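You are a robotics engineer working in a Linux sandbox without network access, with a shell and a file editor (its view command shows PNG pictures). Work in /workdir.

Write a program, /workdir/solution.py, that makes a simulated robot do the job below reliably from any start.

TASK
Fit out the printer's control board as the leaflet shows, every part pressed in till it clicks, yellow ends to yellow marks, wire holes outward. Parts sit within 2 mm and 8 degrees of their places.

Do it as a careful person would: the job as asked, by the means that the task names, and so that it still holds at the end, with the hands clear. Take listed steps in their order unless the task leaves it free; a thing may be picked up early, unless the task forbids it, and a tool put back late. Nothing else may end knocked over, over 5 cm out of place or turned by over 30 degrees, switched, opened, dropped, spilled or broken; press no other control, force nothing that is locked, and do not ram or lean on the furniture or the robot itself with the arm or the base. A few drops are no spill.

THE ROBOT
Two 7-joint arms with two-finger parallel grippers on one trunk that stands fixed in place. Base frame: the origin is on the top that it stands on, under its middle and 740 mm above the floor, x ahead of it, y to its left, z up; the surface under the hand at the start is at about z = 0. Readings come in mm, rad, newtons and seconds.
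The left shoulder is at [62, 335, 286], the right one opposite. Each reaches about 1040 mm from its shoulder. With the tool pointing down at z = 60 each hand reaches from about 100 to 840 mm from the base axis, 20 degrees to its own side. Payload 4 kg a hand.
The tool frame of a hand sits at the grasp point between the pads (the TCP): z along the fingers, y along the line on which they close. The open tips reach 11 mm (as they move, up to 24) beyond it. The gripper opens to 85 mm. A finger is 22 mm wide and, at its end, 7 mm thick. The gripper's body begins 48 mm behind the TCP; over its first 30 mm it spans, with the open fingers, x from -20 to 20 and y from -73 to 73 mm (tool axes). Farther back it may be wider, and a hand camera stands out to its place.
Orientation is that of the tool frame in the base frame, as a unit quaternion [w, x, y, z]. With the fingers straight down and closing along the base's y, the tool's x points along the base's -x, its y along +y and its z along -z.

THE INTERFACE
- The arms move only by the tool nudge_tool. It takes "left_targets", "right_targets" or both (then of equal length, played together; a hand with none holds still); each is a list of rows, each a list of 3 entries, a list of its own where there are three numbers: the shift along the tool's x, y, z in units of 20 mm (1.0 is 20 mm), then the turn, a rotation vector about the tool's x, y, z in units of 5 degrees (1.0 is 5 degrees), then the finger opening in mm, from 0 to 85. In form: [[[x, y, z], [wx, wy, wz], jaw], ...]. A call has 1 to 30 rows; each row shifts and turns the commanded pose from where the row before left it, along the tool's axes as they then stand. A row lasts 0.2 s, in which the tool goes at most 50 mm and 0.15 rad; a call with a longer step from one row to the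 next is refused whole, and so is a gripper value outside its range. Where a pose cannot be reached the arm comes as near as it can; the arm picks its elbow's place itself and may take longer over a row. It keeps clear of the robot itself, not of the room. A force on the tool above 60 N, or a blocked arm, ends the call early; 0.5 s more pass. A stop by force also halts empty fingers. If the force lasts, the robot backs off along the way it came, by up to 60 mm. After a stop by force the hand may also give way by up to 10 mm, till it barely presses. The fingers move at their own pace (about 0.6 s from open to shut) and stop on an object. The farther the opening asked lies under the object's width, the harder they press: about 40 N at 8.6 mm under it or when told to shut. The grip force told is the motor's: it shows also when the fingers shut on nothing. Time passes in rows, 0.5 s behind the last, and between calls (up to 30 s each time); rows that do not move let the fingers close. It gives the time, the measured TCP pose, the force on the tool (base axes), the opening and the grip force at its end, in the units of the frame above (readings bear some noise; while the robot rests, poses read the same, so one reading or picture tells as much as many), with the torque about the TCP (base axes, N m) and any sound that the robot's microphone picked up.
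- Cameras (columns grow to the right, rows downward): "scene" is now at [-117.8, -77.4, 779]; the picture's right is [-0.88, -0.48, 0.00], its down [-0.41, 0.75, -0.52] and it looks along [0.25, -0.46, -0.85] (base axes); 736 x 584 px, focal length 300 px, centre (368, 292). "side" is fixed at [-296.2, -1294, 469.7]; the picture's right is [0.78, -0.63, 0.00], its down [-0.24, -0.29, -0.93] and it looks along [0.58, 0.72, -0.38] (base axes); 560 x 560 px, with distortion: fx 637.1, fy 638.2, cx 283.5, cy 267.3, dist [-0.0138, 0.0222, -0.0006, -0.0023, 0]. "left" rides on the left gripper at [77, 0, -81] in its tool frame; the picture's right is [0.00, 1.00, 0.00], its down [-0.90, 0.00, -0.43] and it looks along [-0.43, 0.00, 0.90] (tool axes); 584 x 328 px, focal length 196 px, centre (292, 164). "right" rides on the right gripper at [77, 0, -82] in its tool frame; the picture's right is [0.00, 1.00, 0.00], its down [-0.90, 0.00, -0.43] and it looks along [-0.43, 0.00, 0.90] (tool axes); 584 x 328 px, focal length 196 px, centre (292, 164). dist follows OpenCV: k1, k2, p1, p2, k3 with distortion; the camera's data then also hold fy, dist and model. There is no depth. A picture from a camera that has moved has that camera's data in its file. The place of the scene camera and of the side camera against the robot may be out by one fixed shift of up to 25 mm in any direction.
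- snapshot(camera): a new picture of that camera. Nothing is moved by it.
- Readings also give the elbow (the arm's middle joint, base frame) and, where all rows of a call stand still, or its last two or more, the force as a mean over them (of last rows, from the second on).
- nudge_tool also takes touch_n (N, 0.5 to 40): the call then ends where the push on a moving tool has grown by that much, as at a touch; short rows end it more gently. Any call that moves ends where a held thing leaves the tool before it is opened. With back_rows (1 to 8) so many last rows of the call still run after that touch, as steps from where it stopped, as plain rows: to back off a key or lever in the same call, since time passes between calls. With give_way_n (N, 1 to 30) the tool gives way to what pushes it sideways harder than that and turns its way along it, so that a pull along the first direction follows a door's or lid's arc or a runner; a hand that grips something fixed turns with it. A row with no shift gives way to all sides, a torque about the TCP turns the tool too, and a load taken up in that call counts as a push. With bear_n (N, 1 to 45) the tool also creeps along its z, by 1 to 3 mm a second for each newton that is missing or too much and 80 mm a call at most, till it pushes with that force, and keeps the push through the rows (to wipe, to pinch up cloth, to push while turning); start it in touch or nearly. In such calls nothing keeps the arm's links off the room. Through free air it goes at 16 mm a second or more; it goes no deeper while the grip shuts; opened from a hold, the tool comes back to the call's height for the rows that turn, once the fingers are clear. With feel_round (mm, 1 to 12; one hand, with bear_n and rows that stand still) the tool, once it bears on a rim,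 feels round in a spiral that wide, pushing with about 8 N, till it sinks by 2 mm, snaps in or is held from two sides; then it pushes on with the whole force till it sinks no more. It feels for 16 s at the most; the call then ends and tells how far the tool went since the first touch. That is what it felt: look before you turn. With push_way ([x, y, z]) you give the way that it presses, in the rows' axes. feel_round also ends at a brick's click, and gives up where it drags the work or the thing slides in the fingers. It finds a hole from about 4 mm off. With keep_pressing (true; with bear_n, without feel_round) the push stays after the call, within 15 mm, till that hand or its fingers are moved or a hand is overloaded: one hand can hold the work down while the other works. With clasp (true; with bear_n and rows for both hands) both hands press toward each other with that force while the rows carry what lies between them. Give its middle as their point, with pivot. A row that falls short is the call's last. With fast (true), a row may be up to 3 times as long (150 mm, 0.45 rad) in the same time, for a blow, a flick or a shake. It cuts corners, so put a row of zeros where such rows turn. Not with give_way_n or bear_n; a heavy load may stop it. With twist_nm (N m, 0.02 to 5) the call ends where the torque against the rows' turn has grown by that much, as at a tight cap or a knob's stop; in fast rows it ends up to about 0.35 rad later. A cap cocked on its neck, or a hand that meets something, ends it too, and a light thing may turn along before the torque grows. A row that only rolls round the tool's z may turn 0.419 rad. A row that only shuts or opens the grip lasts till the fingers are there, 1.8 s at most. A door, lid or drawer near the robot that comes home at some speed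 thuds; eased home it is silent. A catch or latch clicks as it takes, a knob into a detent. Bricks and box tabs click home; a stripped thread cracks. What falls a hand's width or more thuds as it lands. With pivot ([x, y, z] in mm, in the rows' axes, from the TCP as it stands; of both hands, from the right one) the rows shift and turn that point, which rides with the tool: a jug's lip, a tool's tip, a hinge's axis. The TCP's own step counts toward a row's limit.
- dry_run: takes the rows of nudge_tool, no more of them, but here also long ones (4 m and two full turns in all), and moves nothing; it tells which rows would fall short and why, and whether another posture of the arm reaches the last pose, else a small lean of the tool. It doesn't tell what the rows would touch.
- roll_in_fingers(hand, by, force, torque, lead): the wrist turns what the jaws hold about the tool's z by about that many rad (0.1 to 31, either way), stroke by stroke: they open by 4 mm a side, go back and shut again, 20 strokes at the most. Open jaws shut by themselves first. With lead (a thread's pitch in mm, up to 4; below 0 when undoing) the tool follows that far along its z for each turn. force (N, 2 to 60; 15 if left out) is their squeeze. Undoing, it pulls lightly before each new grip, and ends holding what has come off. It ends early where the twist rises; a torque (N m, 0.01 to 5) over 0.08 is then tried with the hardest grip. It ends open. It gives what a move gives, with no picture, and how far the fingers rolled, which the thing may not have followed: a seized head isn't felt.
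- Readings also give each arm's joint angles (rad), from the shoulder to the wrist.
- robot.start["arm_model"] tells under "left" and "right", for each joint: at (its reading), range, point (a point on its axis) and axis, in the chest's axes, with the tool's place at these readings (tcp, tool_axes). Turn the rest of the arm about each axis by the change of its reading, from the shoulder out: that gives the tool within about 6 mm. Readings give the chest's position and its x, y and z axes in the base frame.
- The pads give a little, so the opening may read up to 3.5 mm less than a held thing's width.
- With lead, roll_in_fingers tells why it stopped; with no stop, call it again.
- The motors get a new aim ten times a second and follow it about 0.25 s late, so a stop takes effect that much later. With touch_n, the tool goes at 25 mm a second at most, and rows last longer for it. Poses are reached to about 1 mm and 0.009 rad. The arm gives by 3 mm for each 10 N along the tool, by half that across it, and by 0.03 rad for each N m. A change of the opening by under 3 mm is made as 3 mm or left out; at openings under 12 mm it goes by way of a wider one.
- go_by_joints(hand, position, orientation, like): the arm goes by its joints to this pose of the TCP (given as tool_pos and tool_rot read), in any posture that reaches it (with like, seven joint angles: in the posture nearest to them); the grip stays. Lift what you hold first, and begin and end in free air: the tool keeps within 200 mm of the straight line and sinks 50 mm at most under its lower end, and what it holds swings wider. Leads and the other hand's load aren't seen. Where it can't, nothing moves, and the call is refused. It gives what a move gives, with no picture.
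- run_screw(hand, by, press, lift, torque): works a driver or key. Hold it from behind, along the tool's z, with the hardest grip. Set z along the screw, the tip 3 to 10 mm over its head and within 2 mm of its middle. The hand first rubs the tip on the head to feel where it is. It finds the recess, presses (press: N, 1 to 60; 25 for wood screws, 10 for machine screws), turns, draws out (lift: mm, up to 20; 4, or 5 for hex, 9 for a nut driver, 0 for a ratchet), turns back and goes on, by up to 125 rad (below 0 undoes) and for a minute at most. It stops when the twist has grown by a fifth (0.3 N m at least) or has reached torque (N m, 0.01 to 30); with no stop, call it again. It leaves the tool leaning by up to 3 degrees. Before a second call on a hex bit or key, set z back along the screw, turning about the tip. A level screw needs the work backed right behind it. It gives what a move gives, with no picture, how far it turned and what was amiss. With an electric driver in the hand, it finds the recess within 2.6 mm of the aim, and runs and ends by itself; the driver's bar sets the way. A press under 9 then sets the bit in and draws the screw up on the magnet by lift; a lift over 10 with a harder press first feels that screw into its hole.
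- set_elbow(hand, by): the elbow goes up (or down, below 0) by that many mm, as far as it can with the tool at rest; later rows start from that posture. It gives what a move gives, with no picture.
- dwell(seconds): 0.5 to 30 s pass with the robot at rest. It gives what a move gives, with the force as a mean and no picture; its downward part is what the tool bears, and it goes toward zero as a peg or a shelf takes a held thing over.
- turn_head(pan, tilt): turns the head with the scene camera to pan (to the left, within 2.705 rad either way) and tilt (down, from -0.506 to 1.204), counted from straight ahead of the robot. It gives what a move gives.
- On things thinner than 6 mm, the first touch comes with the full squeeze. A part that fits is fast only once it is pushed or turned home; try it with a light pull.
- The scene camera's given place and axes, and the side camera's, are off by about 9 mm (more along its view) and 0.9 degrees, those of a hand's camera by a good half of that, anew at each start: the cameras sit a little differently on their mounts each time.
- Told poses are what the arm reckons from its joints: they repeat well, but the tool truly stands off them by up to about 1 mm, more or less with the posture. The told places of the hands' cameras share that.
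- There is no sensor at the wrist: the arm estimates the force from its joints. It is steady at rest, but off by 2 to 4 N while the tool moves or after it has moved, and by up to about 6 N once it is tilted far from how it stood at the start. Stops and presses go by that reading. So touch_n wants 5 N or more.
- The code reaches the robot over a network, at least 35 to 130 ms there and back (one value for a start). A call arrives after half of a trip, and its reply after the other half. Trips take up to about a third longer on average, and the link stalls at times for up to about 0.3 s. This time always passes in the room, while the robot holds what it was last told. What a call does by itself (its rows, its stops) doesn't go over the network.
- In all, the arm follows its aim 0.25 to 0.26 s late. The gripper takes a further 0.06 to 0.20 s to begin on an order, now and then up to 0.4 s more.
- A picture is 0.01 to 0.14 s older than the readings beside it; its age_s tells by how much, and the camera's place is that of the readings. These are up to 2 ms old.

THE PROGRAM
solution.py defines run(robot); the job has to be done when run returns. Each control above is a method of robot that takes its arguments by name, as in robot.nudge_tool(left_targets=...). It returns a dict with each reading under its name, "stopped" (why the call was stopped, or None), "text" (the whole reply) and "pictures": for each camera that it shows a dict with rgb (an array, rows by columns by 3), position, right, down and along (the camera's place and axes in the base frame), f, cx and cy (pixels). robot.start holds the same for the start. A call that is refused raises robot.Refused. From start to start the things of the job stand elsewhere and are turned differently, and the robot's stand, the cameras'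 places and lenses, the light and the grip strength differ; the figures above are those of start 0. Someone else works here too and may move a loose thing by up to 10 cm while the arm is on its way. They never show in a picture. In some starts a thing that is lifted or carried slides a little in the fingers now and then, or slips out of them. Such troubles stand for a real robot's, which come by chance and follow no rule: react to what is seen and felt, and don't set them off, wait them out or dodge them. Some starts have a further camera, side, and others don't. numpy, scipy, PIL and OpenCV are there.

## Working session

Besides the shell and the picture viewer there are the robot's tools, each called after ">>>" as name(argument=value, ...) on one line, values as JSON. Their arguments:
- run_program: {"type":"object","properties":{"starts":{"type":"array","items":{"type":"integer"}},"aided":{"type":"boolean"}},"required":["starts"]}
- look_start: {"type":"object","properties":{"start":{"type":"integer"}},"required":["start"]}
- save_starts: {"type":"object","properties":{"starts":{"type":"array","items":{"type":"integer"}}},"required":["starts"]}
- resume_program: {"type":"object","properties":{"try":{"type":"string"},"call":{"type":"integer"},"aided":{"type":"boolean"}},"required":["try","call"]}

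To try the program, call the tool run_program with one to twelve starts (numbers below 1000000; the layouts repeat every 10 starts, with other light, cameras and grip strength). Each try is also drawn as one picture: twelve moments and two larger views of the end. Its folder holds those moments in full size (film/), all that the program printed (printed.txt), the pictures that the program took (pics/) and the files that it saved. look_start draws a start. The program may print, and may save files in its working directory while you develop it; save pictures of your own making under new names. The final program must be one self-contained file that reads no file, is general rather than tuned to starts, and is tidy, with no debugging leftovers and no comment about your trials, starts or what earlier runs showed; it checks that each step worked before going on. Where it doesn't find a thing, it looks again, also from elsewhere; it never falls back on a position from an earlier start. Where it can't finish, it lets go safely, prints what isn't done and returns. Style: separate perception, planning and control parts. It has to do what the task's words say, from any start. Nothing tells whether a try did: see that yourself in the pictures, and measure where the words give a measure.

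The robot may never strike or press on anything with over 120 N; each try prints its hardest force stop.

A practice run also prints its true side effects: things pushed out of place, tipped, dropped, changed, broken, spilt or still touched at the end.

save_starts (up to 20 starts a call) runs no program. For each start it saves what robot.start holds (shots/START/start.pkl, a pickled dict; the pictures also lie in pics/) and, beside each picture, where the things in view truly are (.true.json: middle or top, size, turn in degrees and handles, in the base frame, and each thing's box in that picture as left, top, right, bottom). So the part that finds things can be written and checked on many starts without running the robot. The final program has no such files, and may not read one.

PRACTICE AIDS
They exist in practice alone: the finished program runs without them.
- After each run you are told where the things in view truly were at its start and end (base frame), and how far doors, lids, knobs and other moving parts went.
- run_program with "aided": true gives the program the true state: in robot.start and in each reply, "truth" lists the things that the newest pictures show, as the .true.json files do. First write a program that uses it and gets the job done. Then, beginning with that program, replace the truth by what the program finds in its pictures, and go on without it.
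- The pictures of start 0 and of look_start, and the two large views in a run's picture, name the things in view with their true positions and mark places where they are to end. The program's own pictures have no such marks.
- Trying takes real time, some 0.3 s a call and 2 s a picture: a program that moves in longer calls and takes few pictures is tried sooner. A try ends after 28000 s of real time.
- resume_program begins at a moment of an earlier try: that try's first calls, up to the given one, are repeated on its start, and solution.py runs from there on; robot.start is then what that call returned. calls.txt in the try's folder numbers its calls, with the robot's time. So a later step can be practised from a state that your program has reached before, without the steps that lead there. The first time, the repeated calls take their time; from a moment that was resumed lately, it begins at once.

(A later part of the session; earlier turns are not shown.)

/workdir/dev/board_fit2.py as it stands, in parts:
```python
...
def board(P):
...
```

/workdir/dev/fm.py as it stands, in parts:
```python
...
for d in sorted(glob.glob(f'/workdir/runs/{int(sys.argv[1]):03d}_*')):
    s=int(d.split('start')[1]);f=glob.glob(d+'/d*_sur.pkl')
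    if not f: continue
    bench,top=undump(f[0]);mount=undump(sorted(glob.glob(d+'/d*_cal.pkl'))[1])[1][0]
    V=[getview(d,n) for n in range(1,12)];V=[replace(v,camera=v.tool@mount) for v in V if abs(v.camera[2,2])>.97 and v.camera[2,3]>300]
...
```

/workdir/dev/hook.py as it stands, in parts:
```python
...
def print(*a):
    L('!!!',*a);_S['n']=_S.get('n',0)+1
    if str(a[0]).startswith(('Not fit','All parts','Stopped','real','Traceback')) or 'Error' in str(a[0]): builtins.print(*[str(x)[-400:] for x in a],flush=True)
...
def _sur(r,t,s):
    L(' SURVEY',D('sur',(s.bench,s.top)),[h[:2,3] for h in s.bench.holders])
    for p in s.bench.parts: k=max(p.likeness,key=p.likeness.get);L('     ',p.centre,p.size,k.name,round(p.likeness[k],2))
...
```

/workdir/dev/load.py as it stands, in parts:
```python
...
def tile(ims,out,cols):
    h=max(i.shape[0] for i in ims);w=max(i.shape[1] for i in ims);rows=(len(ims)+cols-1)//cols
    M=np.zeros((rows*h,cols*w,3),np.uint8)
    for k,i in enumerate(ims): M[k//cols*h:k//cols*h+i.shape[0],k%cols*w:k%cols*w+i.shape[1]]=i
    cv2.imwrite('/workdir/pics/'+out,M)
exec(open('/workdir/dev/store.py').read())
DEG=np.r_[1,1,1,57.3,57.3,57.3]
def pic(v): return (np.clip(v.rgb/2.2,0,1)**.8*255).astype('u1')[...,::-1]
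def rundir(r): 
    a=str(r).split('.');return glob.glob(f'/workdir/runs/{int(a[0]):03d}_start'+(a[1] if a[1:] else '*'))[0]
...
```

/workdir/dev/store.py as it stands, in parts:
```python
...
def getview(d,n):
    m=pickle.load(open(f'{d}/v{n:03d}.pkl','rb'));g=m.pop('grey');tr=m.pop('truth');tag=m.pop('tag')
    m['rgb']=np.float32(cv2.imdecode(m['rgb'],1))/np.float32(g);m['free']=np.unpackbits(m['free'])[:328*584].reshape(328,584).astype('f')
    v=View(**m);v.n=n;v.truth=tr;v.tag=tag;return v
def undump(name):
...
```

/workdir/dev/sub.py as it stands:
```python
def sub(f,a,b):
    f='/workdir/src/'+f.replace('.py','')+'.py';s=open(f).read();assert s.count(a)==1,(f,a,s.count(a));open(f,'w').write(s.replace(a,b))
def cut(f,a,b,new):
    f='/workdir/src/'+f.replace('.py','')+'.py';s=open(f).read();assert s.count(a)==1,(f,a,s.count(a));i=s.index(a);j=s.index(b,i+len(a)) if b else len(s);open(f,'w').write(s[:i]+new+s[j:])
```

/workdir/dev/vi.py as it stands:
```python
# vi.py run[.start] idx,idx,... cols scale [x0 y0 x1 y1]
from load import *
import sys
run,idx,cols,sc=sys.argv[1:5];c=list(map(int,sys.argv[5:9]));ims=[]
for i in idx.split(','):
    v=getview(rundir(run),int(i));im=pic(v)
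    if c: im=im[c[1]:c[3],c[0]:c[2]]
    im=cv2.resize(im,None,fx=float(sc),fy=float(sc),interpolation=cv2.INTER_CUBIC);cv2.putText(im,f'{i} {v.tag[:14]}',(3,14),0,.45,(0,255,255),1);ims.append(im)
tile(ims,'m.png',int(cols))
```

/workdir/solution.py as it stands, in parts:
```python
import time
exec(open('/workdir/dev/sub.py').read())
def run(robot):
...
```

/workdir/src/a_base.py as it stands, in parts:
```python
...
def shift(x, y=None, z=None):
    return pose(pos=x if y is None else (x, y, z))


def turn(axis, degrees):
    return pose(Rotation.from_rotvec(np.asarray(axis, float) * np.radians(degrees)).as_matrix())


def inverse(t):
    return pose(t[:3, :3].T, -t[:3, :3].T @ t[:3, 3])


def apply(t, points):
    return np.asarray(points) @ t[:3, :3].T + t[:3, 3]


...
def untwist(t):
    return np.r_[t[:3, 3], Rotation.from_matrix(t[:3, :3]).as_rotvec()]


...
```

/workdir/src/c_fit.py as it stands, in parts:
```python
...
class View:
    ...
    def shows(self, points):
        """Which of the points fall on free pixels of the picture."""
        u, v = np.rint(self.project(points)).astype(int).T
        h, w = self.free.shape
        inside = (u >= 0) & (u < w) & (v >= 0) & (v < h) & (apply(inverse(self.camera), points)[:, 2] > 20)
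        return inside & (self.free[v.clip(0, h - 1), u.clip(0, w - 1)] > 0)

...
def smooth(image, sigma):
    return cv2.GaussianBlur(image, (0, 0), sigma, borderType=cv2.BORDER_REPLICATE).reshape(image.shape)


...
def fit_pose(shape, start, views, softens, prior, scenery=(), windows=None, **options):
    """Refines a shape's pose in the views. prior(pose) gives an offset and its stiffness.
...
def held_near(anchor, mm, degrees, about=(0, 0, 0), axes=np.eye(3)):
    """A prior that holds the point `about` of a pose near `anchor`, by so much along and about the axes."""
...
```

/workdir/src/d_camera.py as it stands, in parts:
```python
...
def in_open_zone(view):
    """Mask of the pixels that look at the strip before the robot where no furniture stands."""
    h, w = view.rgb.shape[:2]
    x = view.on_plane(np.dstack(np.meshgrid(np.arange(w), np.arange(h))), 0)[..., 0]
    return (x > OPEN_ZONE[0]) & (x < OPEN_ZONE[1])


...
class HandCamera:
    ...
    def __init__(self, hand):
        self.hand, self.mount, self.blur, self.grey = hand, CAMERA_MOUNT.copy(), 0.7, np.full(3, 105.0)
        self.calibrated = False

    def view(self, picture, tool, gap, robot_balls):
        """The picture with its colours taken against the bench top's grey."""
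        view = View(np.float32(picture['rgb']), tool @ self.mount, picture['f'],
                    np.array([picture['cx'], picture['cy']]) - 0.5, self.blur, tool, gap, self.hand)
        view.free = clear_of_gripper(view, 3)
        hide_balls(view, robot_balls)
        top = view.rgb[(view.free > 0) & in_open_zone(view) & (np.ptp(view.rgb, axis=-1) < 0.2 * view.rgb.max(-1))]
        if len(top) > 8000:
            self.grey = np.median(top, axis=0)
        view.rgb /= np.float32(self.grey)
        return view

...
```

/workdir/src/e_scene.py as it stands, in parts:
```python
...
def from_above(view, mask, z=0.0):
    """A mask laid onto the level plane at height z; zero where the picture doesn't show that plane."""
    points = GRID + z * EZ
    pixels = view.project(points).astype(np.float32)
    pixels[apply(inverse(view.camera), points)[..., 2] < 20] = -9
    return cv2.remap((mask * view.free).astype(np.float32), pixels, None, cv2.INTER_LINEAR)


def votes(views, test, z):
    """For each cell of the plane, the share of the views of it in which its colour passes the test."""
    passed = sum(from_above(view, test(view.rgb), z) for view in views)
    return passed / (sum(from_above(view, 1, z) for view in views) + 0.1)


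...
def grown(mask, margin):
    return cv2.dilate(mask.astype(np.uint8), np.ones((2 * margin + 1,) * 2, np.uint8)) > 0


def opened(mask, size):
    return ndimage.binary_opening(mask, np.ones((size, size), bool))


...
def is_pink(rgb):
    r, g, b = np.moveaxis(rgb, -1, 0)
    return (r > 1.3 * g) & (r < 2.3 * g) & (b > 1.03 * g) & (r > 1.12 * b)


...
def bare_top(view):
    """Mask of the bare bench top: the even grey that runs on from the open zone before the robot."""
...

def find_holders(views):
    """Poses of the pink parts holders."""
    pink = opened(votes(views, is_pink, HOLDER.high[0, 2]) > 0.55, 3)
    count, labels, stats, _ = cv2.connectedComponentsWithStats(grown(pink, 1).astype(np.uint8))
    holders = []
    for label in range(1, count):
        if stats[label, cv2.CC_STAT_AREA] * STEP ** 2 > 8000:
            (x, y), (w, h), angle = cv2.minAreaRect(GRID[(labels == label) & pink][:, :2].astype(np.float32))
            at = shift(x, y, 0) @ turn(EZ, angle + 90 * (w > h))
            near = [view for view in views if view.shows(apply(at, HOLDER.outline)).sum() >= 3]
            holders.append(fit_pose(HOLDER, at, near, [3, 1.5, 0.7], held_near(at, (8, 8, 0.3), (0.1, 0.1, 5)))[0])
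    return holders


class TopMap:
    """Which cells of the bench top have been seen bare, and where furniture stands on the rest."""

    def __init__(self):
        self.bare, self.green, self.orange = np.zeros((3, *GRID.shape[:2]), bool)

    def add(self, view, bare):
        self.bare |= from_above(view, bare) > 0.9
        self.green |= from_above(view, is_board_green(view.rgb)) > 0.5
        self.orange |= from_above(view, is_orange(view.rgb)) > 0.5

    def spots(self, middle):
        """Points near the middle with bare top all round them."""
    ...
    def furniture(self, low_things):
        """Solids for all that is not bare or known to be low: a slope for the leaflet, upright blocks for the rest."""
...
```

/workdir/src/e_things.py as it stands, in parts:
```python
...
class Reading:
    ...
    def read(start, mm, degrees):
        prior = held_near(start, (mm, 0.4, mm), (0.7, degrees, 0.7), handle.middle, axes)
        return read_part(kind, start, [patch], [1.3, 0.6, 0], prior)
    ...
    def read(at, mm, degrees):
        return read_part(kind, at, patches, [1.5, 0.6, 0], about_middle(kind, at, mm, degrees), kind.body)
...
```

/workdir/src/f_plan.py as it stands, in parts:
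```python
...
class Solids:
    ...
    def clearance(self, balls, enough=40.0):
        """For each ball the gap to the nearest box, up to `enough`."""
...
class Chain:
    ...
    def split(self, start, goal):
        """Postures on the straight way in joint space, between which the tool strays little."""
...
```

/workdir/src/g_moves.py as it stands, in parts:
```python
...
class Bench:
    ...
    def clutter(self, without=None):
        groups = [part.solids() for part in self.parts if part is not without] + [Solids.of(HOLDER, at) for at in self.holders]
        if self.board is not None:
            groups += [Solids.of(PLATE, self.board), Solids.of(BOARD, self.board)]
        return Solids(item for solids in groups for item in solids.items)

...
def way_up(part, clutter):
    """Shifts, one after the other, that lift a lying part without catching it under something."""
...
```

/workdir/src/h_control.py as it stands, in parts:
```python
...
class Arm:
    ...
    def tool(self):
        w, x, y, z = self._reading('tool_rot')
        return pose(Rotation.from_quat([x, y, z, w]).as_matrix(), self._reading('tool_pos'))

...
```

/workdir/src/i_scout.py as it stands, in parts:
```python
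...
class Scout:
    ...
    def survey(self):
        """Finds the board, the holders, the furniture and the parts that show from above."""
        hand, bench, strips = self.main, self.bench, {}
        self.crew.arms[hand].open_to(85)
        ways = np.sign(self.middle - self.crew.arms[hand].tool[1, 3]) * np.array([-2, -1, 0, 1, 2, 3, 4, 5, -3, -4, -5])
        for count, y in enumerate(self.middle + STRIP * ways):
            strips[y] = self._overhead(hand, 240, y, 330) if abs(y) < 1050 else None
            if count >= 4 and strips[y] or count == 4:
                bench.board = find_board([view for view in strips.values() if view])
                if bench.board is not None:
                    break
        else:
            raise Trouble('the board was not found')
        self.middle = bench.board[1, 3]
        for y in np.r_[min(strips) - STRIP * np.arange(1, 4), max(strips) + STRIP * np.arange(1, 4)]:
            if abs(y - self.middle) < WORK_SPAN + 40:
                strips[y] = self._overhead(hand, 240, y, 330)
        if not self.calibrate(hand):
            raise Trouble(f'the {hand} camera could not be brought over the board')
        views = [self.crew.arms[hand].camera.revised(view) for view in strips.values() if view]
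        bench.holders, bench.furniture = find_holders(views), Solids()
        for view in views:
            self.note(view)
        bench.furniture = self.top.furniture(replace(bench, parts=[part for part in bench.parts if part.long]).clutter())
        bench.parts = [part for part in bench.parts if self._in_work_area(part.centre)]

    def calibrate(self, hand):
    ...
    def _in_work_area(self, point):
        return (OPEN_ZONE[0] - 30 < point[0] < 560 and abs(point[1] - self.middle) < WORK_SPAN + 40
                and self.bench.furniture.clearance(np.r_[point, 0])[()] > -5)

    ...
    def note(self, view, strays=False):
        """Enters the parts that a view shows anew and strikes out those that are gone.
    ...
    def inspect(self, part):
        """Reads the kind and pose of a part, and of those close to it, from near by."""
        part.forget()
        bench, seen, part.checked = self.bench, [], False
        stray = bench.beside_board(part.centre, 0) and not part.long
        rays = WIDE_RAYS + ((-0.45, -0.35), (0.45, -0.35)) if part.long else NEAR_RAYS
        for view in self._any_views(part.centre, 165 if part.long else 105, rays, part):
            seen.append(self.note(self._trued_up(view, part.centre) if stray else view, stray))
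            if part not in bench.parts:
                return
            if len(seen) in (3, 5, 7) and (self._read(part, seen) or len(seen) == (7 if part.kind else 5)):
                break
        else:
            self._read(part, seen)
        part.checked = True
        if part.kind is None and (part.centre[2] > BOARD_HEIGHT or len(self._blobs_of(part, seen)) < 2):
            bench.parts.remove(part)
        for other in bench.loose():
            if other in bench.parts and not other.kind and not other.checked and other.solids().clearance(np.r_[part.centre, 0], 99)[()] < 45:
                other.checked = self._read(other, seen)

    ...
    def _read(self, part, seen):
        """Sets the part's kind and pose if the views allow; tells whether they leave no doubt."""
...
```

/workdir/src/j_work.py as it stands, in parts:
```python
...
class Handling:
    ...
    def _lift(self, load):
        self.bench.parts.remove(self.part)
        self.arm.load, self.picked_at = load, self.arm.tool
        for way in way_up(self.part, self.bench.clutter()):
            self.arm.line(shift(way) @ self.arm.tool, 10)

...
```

```bash
cd /workdir/dev; cat > /tmp/g.py <<'E'
import sys;sys.path.insert(0,'/workdir/dev')
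from load import *
ims=[]
for d in sorted(glob.glob('/workdir/runs/019_*')):
    M=[(int(f[-7:-4]),)+tuple(map(pickle.load(open(f,'rb')).get,('hand','grey'))) for f in sorted(glob.glob(d+'/v*.pkl'))]
    U={h:np.median([g for _,k,g in M if k==h],0) for h in HANDS}
    R=sorted(((g/U[h]).mean(),i,h,g) for i,h,g in M)
    for r,i,h,g in (R[0],R[7]):
        v=getview(d,i);v.rgb=v.rgb*np.float32(g/U[h]);im=cv2.resize(pic(v),None,fx=.6,fy=.6);cv2.putText(im,f'{d[-2:]} {i} {r:.2f} {v.tag[:10]}',(3,14),0,.45,(0,255,255),1);ims.append(im)
tile(ims,'m.png',4)
E
python3 /tmp/g.py
```

```text
(no output)
```

View /workdir/pics/m.png

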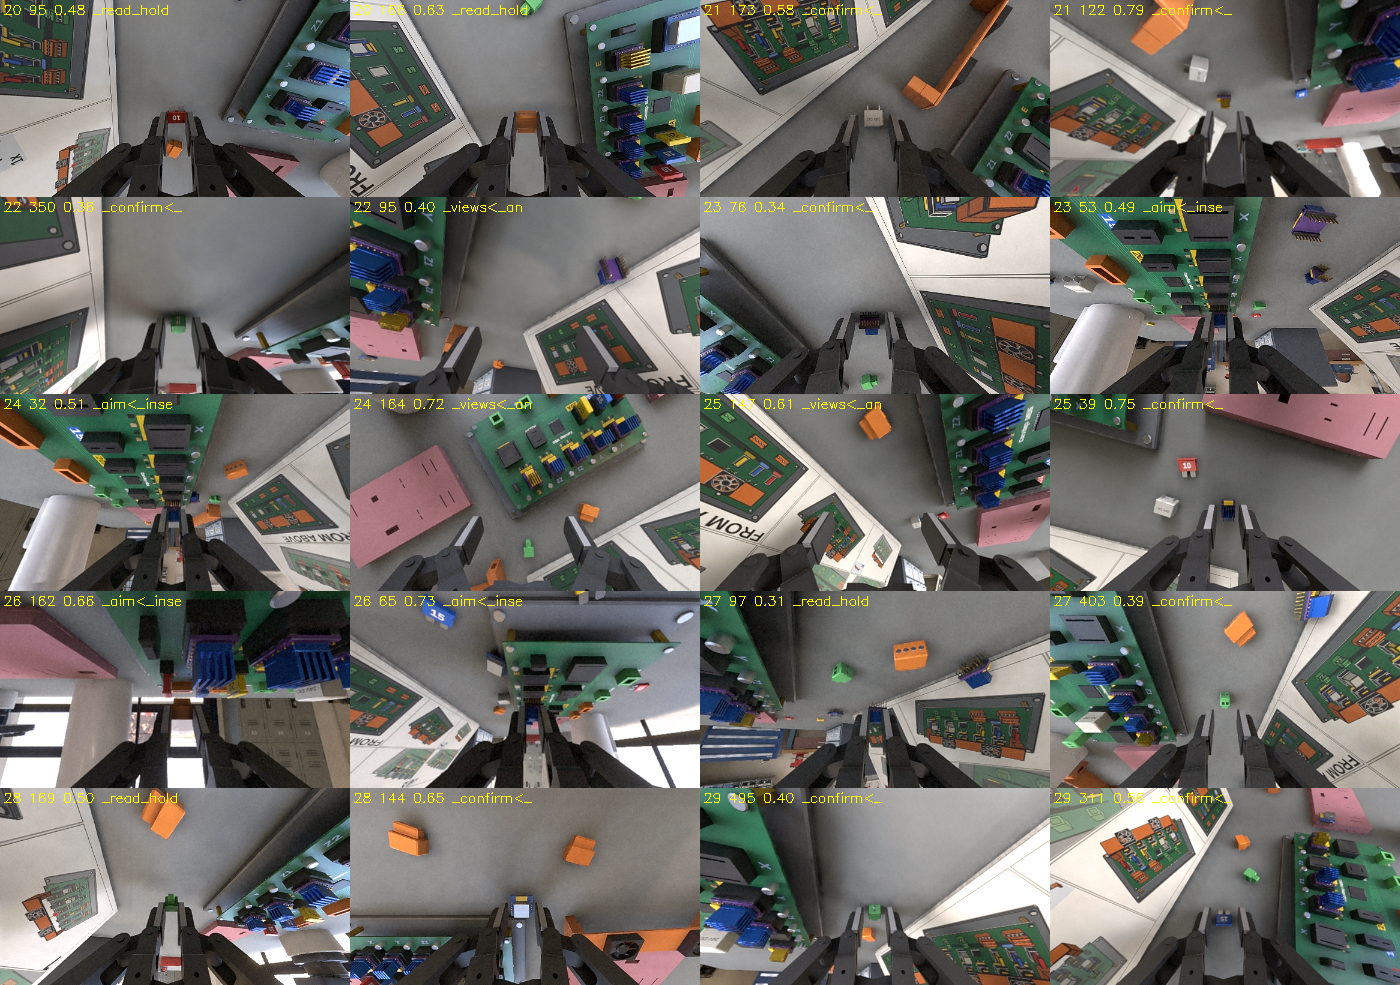

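```bash
cd /workdir; python3 - <<'E'
exec(open('/workdir/dev/sub.py').read())
sub('d_camera','''        self.hand, self.mount, self.blur, self.grey = hand, CAMERA_MOUNT.copy(), 0.7, np.full(3, 105.0)
        self.calibrated = False
''','''        self.hand, self.mount, self.blur, self.calibrated = hand, CAMERA_MOUNT.copy(), 0.7, False
        self.grey, self.greys = np.full(3, 95.0), []

    def _find_grey(self, view):
        """The bench top's colour in a picture; exposure and light keep it near what it was in the others."""
        top = view.rgb[(view.free > 0) & in_open_zone(view) & (np.ptp(view.rgb, axis=-1) < 0.2 * view.rgb.max(-1))]
        settled = len(self.greys) > 2
        usual = np.median(self.greys, axis=0) if settled else self.grey
        top = top[top.mean(-1) > 0.62 * usual.mean() * settled]
        if len(top) < 8000:
            return usual
        self.greys.append(np.median(top, axis=0))
        return usual * np.clip(self.greys[-1].mean() / usual.mean(), 0.75, 1.35) if settled else self.greys[-1]
''')
sub('d_camera','''        top = view.rgb[(view.free > 0) & in_open_zone(view) & (np.ptp(view.rgb, axis=-1) < 0.2 * view.rgb.max(-1))]
        if len(top) > 8000:
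            self.grey = np.median(top, axis=0)
        view.rgb /=''','''        self.grey = self._find_grey(view)
        view.rgb /=''')
E
cat > dev/t_hold.py <<'E'
from load import *
import sys
ims=[]
for d in sorted(glob.glob('/workdir/runs/01[89]_*')):
    (shape,V,b,_),r=undump(sorted(glob.glob(d+'/d*_cal.pkl'))[-1] if 0 else [f for f in sorted(glob.glob(d+'/d*.pkl')) if int(f.split('/')[-1][1:4])<int(glob.glob(d+'/d*_sur.pkl')[0].split('/')[-1][1:4])][-1])
    views=[];T=None
    for i in range(1,16):
        v=getview(d,i)
        if v.tag.startswith('_overhead'): views.append(replace(v,camera=v.tool@r[0],blur=r[2]));T=[t for t in v.truth if 'holder' in t['name']] or T
    H=find_holders(views)
    print(d[-2:],[(h[:2,3].round(),np.degrees(untwist(h)[5]).round()) for h in H],[(t['centre'],t['yaw']) for t in T or []])
    p=votes(views,is_pink,13);j=np.abs(YS-H[0][1,3]).argmin() if H else 200
    ims.append(cv2.resize((np.dstack([p[max(j-45,0):j+45,20:130]]*3)*255).astype('u1'),None,fx=2,fy=2))
tile(ims,'m.png',7)
E
cd dev; python3 t_hold.py
```

```text
10 [(array([ 221., -721.]), np.float64(-180.0)), (array([ 220., -239.]), np.float64(180.0))] [([220.0, -720.0, 7.0], -90.0)]
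11 [(array([ 171., -770.]), np.float64(180.0)), (array([ 170., -289.]), np.float64(179.0))] [([170.0, -290.0, 7.0], -90.0)]
12 [(array([ 219., -520.]), np.float64(180.0)), (array([220., -41.]), np.float64(180.0))] [([220.0, -520.0, 7.0], -90.0)]
13 [(array([ 220., -421.]), np.float64(-180.0)), (array([220.,  60.]), np.float64(-180.0))] [([220.0, -420.0, 7.0], -90.0)]
14 [(array([ 219., -422.]), np.float64(-180.0)), (array([220.,  60.]), np.float64(-180.0))] [([220.0, -420.0, 7.0], -90.0)]
15 [(array([ 171., -770.]), np.float64(180.0)), (array([ 171., -289.]), np.float64(180.0))] [([170.0, -770.0, 7.0], -90.0)]
16 [(array([ 170., -770.]), np.float64(180.0)), (array([ 170., -290.]), np.float64(180.0))] [([170.0, -770.0, 7.0], -90.0)]
17 [(array([ 222., -420.]), np.float64(-180.0)), (array([221.,  61.]), np.float64(-180.0))] [([220.0, 60.0, 7.0], -90.0)]
18 [(array([ 221., -425.]), np.float64(-180.0)), (array([220.,  61.]), np.float64(-180.0))] [([220.0, 60.0, 7.0], -90.0)]
19 [(array([ 211., -435.]), np.float64(180.0)), (array([220.,  61.]), np.float64(-180.0))] [([211.0, -433.0, 7.0], -90.0)]
20 [(array([ 220., -720.]), np.float64(-180.0)), (array([ 220., -240.]), np.float64(-180.0))] [([220.0, -240.0, 7.0], -90.0)]
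21 [(array([ 171., -769.]), np.float64(180.0)), (array([ 171., -288.]), np.float64(179.0))] [([170.0, -770.0, 7.0], -90.0)]
22 [(array([ 220., -521.]), np.float64(-180.0)), (array([220., -41.]), np.float64(-180.0))] [([220.0, -520.0, 7.0], -90.0)]
23 [(array([ 220., -420.]), np.float64(180.0)), (array([220.,  60.]), np.float64(-180.0))] [([220.0, 60.0, 7.0], -90.0)]
24 [(array([ 220., -421.]), np.float64(-180.0)), (array([220.,  60.]), np.float64(-180.0))] [([220.0, -420.0, 7.0], -90.0)]
25 [(array([ 171., -769.]), np.float64(180.0)), (array([ 170., -288.]), np.float64(179.0))] [([170.0, -770.0, 7.0], -90.0)]
26 [(array([ 171., -770.]), np.float64(-180.0)), (array([ 170., -252.]), np.float64(180.0))] [([170.0, -290.0, 7.0], -90.0)]
27 [(array([ 219., -419.]), np.float64(180.0)), (array([219.,  61.]), np.float64(180.0))] [([220.0, -420.0, 7.0], -90.0)]
28 [(array([ 220., -420.]), np.float64(-180.0)), (array([220.,  61.]), np.float64(-180.0))] [([220.0, 60.0, 7.0], -90.0)]
29 [(array([ 211., -442.]), np.float64(-180.0)), (array([220.,  60.]), np.float64(-180.0))] [([211.0, -433.0, 7.0], -90.0)]
```

View /workdir/pics/m.png

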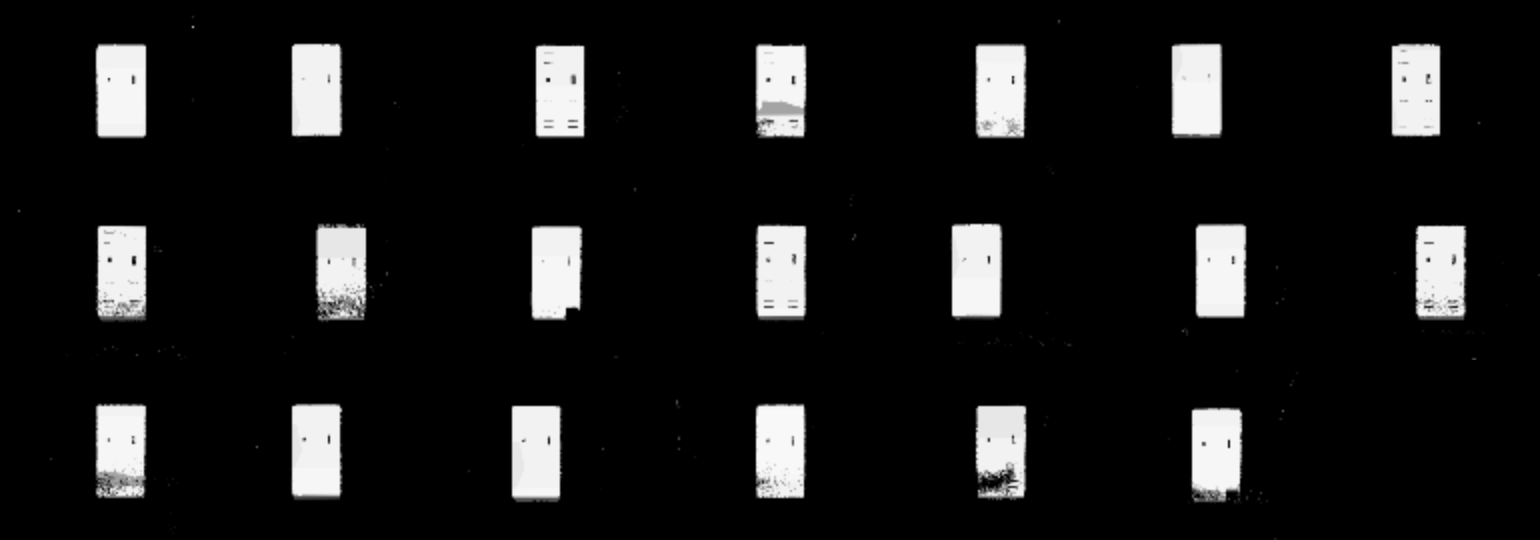

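```bash
cd /workdir; python3 - <<'E'
exec(open('/workdir/dev/sub.py').read())
sub('e_scene','''    r, g, b = np.moveaxis(rgb, -1, 0)
    return (r > 1.3 * g) & (r < 2.3 * g) & (b > 1.03 * g) & (r > 1.12 * b)''','''    r, g, b = np.moveaxis(smooth(rgb, 0.7), -1, 0)
    return (r > 1.17 * g) & (r < 2.3 * g) & (b > 1.01 * g) & (r > 1.08 * b)''')
cut('e_scene','def find_holders(views):','class TopMap','''def find_holders(views):
    """Poses of the pink parts holders."""
    share = votes(views, is_pink, HOLDER.high[0, 2])
    pink = opened(share > 0.55, 3)
    count, labels, stats, _ = cv2.connectedComponentsWithStats(grown(pink, 1).astype(np.uint8))

    def covered(at):
        return share[(np.abs(apply(inverse(at), GRID)[..., :2]) < HOLDER.high[0, :2]).all(-1)].sum()
    holders = []
    for label in range(1, count):
        if stats[label, cv2.CC_STAT_AREA] * STEP ** 2 > 8000:
            (x, y), (w, h), angle = cv2.minAreaRect(GRID[(labels == label) & pink][:, :2].astype(np.float32))
            at = max((shift(x, y, 0) @ turn(EZ, angle + 90 * (w > h)) @ shift(0, along, 0) for along in range(-45, 46, 3)), key=covered)
            near = [view for view in views if view.shows(apply(at, HOLDER.outline)).sum() >= 3]
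            holders.append(fit_pose(HOLDER, at, near, [2, 0.7], held_near(at, (4, 4, 0.3), (0.1, 0.1, 3)))[0])
    return holders


''')
E
cd dev; python3 t_hold.py | sed 's/array//g; s/np.float64//g' | cut -c1-130
```

```text
10 [(([ 221., -721.]), (-180.0)), (([ 220., -239.]), (180.0))] [([220.0, -720.0, 7.0], -90.0)]
11 [(([ 171., -770.]), (180.0)), (([ 170., -289.]), (179.0))] [([170.0, -290.0, 7.0], -90.0)]
12 [(([ 219., -520.]), (180.0)), (([220., -41.]), (180.0))] [([220.0, -520.0, 7.0], -90.0)]
13 [(([ 220., -421.]), (-180.0)), (([220.,  60.]), (-180.0))] [([220.0, -420.0, 7.0], -90.0)]
14 [(([ 220., -421.]), (-180.0)), (([220.,  60.]), (-180.0))] [([220.0, -420.0, 7.0], -90.0)]
15 [(([ 171., -770.]), (180.0)), (([ 172., -289.]), (180.0))] [([170.0, -770.0, 7.0], -90.0)]
16 [(([ 170., -770.]), (-180.0)), (([ 170., -290.]), (180.0))] [([170.0, -770.0, 7.0], -90.0)]
17 [(([ 222., -420.]), (-180.0)), (([221.,  61.]), (-180.0))] [([220.0, 60.0, 7.0], -90.0)]
18 [(([ 221., -421.]), (-180.0)), (([220.,  61.]), (-180.0))] [([220.0, 60.0, 7.0], -90.0)]
19 [(([ 211., -435.]), (180.0)), (([220.,  61.]), (-180.0))] [([211.0, -433.0, 7.0], -90.0)]
20 [(([ 220., -720.]), (-180.0)), (([ 220., -240.]), (-180.0))] [([220.0, -240.0, 7.0], -90.0)]
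21 [(([ 171., -769.]), (180.0)), (([ 172., -288.]), (179.0))] [([170.0, -770.0, 7.0], -90.0)]
22 [(([ 220., -521.]), (-180.0)), (([220., -40.]), (-180.0))] [([220.0, -520.0, 7.0], -90.0)]
23 [(([ 220., -420.]), (180.0)), (([220.,  60.]), (-180.0))] [([220.0, 60.0, 7.0], -90.0)]
24 [(([ 220., -421.]), (-180.0)), (([220.,  60.]), (-180.0))] [([220.0, -420.0, 7.0], -90.0)]
25 [(([ 171., -769.]), (180.0)), (([ 171., -288.]), (179.0))] [([170.0, -770.0, 7.0], -90.0)]
26 [(([ 171., -771.]), (-180.0)), (([ 170., -290.]), (180.0))] [([170.0, -290.0, 7.0], -90.0)]
27 [(([ 219., -419.]), (180.0)), (([219.,  61.]), (-180.0))] [([220.0, -420.0, 7.0], -90.0)]
28 [(([ 220., -420.]), (-180.0)), (([220.,  61.]), (-180.0))] [([220.0, 60.0, 7.0], -90.0)]
29 [(([ 211., -440.]), (-180.0)), (([220.,  60.]), (-180.0))] [([211.0, -433.0, 7.0], -90.0)]
```

```bash
cd /workdir/dev; cat > /tmp/g.py <<'E'
import sys;sys.path.insert(0,'/workdir/dev')
from load import *
d=rundir('19.29');last=None
for f in sorted(glob.glob(d+'/v*.pkl')):
    m=pickle.load(open(f,'rb'));T=[(t['name'],t['centre'],t['yaw'],t.get('tilt')) for t in m['truth'] if 'holder' in t['name'] or 'radio' in t['name']]
    if len(T)==2 and T!=last: print(f[-7:-4],m['tag'][:12],T);last=T
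E
python3 /tmp/g.py | head -14; python3 vi.py 19.29 2,3,4,5 2 1.2
```

```text
001 _overhead<su [('radio module', [243.0, -350.0, 16.0], 89.0, 0), ('parts holder', [211.0, -433.0, 7.0], -90.0, 0)]
002 _overhead<su [('radio module', [243.0, -350.0, 16.0], 89.0, 0), ('parts holder', [220.0, 60.0, 7.0], -90.0, 0)]
006 _overhead<su [('radio module', [243.0, -350.0, 16.0], 89.0, 0), ('parts holder', [211.0, -433.0, 7.0], -90.0, 0)]
007 _views<calib [('radio module', [243.0, -350.0, 16.0], 89.0, 0), ('parts holder', [220.0, 60.0, 7.0], -90.0, 0)]
008 _views<calib [('radio module', [243.0, -350.0, 16.0], 89.0, 0), ('parts holder', [211.0, -433.0, 7.0], -90.0, 0)]
009 _views<calib [('radio module', [243.0, -350.0, 16.0], 89.0, 0), ('parts holder', [220.0, 60.0, 7.0], -90.0, 0)]
023 _views<_any_ [('radio module', [243.0, -350.0, 16.0], 89.0, 0), ('parts holder', [211.0, -433.0, 7.0], -90.0, 0)]
035 _confirm<_ta [('radio module', [243.0, -350.0, 16.0], 89.0, 0), ('parts holder', [220.0, 60.0, 7.0], -90.0, 0)]
037 _read_hold<_ [('radio module', [243.0, -350.0, 16.0], 89.0, 0), ('parts holder', [211.0, -433.0, 7.0], -90.0, 0)]
056 _read_hold<_ [('radio module', [243.0, -350.0, 16.0], 89.0, 0), ('parts holder', [220.0, 60.0, 7.0], -90.0, 0)]
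061 _views<_any_ [('radio module', [243.0, -350.0, 16.0], 89.0, 0), ('parts holder', [211.0, -433.0, 7.0], -90.0, 0)]
067 _views<calib [('radio module', [243.0, -350.0, 16.0], 89.0, 0), ('parts holder', [220.0, 60.0, 7.0], -90.0, 0)]
069 _views<calib [('radio module', [243.0, -350.0, 16.0], 89.0, 0), ('parts holder', [211.0, -433.0, 7.0], -90.0, 0)]
070 _views<calib [('radio module', [243.0, -350.0, 16.0], 89.0, 0), ('parts holder', [220.0, 60.0, 7.0], -90.0, 0)]
```

View /workdir/pics/m.png

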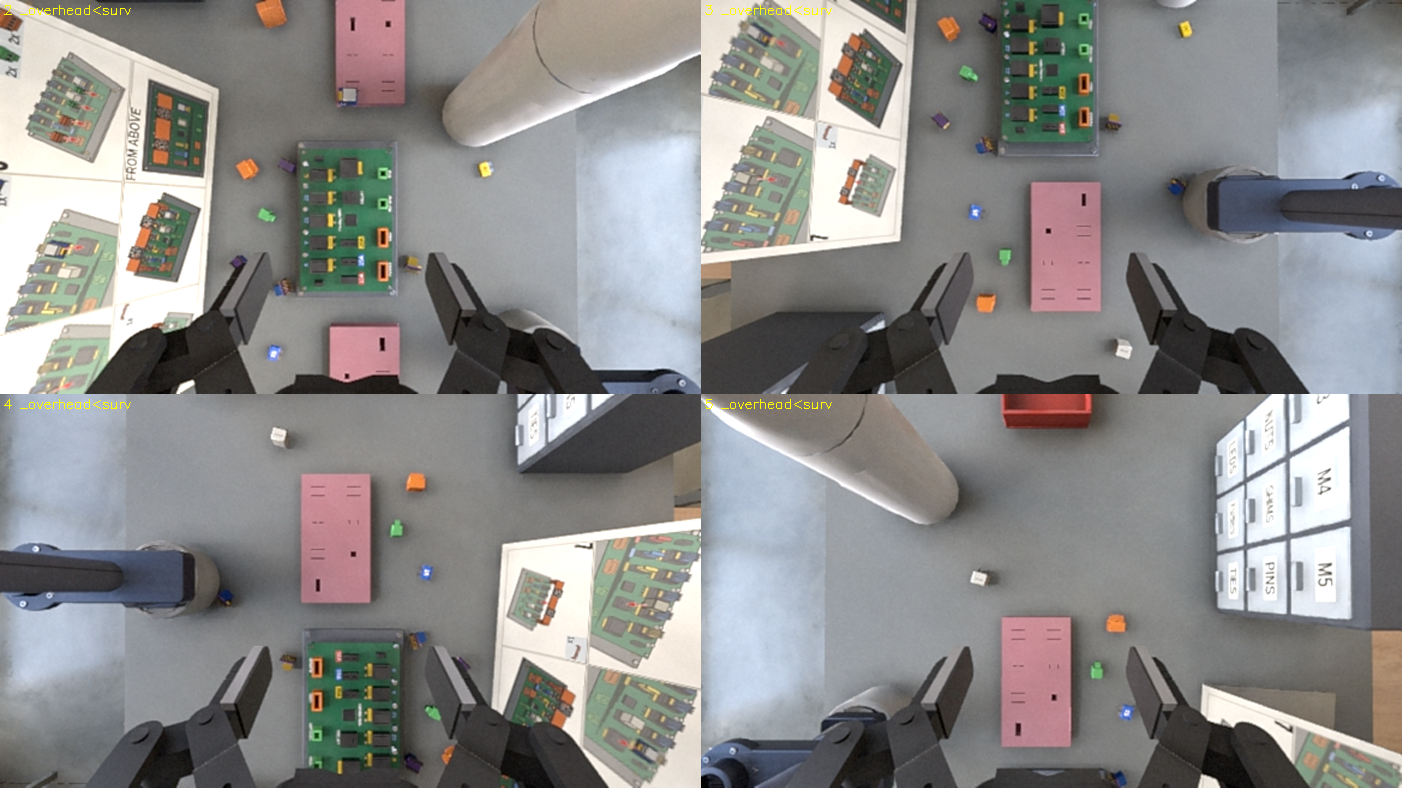

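```bash
cd /workdir; python3 - <<'E'
exec(open('/workdir/dev/sub.py').read())
sub('j_work','way_up(self.part, self.bench.clutter())','way_up(self.part, replace(self.bench, holders=[]).clutter())')
E
cd dev; cat > t_furn.py <<'E'
from load import *
import sys
ims=[]
for d in sorted(glob.glob('/workdir/runs/019_*')):
    bench,top=undump(glob.glob(d+'/d*_sur.pkl')[0]);b0=top.bare.copy()
    for f in sorted(glob.glob(d+'/v*.pkl'))[14:260]:
        v=getview(d,int(f[-7:-4]))
        if v.tag.startswith(('_views<_any','_overhead')): top.add(v,bare_top(v))
    t=time.time();F=top.furniture(replace(bench,parts=[p for p in bench.parts if p.long]).clutter());t=time.time()-t
    im=np.dstack([top.bare*120,top.bare*120,b0*60+top.bare*60]).astype('u1')
    G=np.concatenate([GRID+4*EZ,np.zeros(GRID.shape[:2]+(1,))],-1)
    for S,c in((bench.furniture,(0,255,0)),(F,(0,0,255))):
        m=S.clearance(G)<0;im[m&grown(~m,1)]=c
    j=int(np.abs(YS-bench.board[1,3]).argmin());im=np.pad(im,((60,60),(0,0),(0,0)))[j+60-160:j+60+160,70:];ims.append(cv2.resize(im,None,fx=1.4,fy=2.6,interpolation=0));print(t)
tile(ims,'m.png',10)
E
python3 t_furn.py
```

```text
0.0735318660736084
0.07909965515136719
0.07159423828125
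0.07207441329956055
0.07444524765014648
0.07399415969848633
0.06861042976379395
0.0716702938079834
0.07822513580322266
0.07152605056762695
```

View /workdir/pics/m.png

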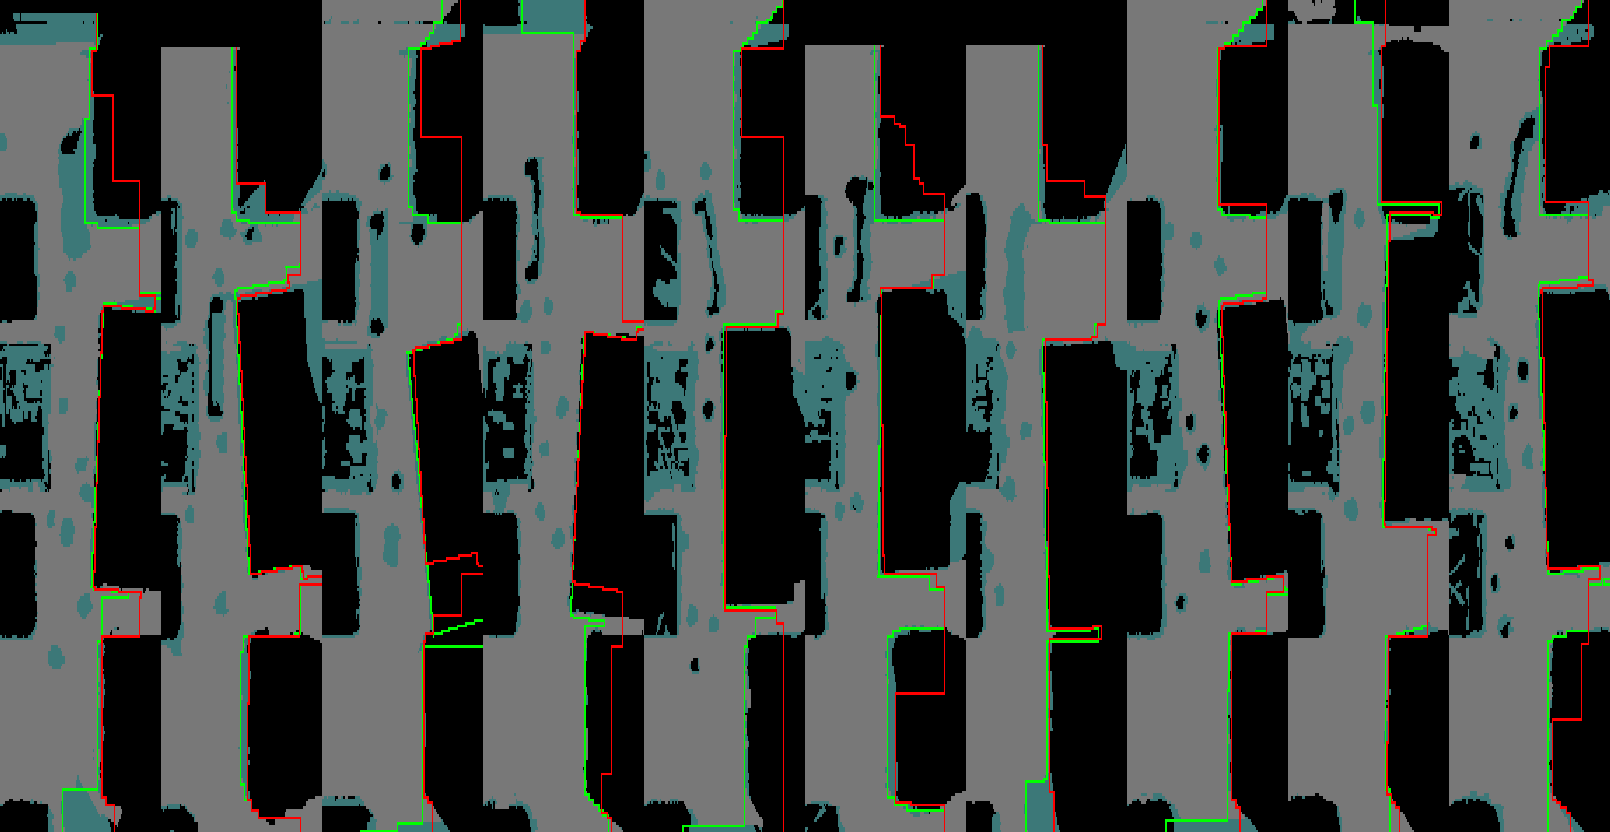

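```bash
cd /workdir; python3 - <<'E'
exec(open('/workdir/dev/sub.py').read())
sub('e_scene','''        self.bare |= from_above(view, bare) > 0.9
''','''        self.bare |= from_above(view, bare) > 0.9

    def add_colours(self, view):
        """From a view that looks straight down."""
''')
sub('i_scout','''            self.note(view)
        bench.furniture = self.top.furniture(replace(bench, parts=[part for part in bench.parts if part.long]).clutter())
        bench.parts = [part for part in bench.parts if self._in_work_area(part.centre)]
''','''            self.top.add_colours(view)
            self.note(view)
        self._outline_furniture()
        bench.parts = [part for part in bench.parts if self._in_work_area(part.centre)]

    def _outline_furniture(self):
        self.bench.furniture = self.top.furniture(replace(self.bench, parts=[part for part in self.bench.parts if part.long]).clutter())
''')
sub('i_scout','''            self._read(part, seen)
        part.checked = True
''','''            self._read(part, seen)
        part.checked = True
        self._outline_furniture()
''')
E
cd dev; python3 t_furn.py >/dev/null
```

```text
(no output)
```

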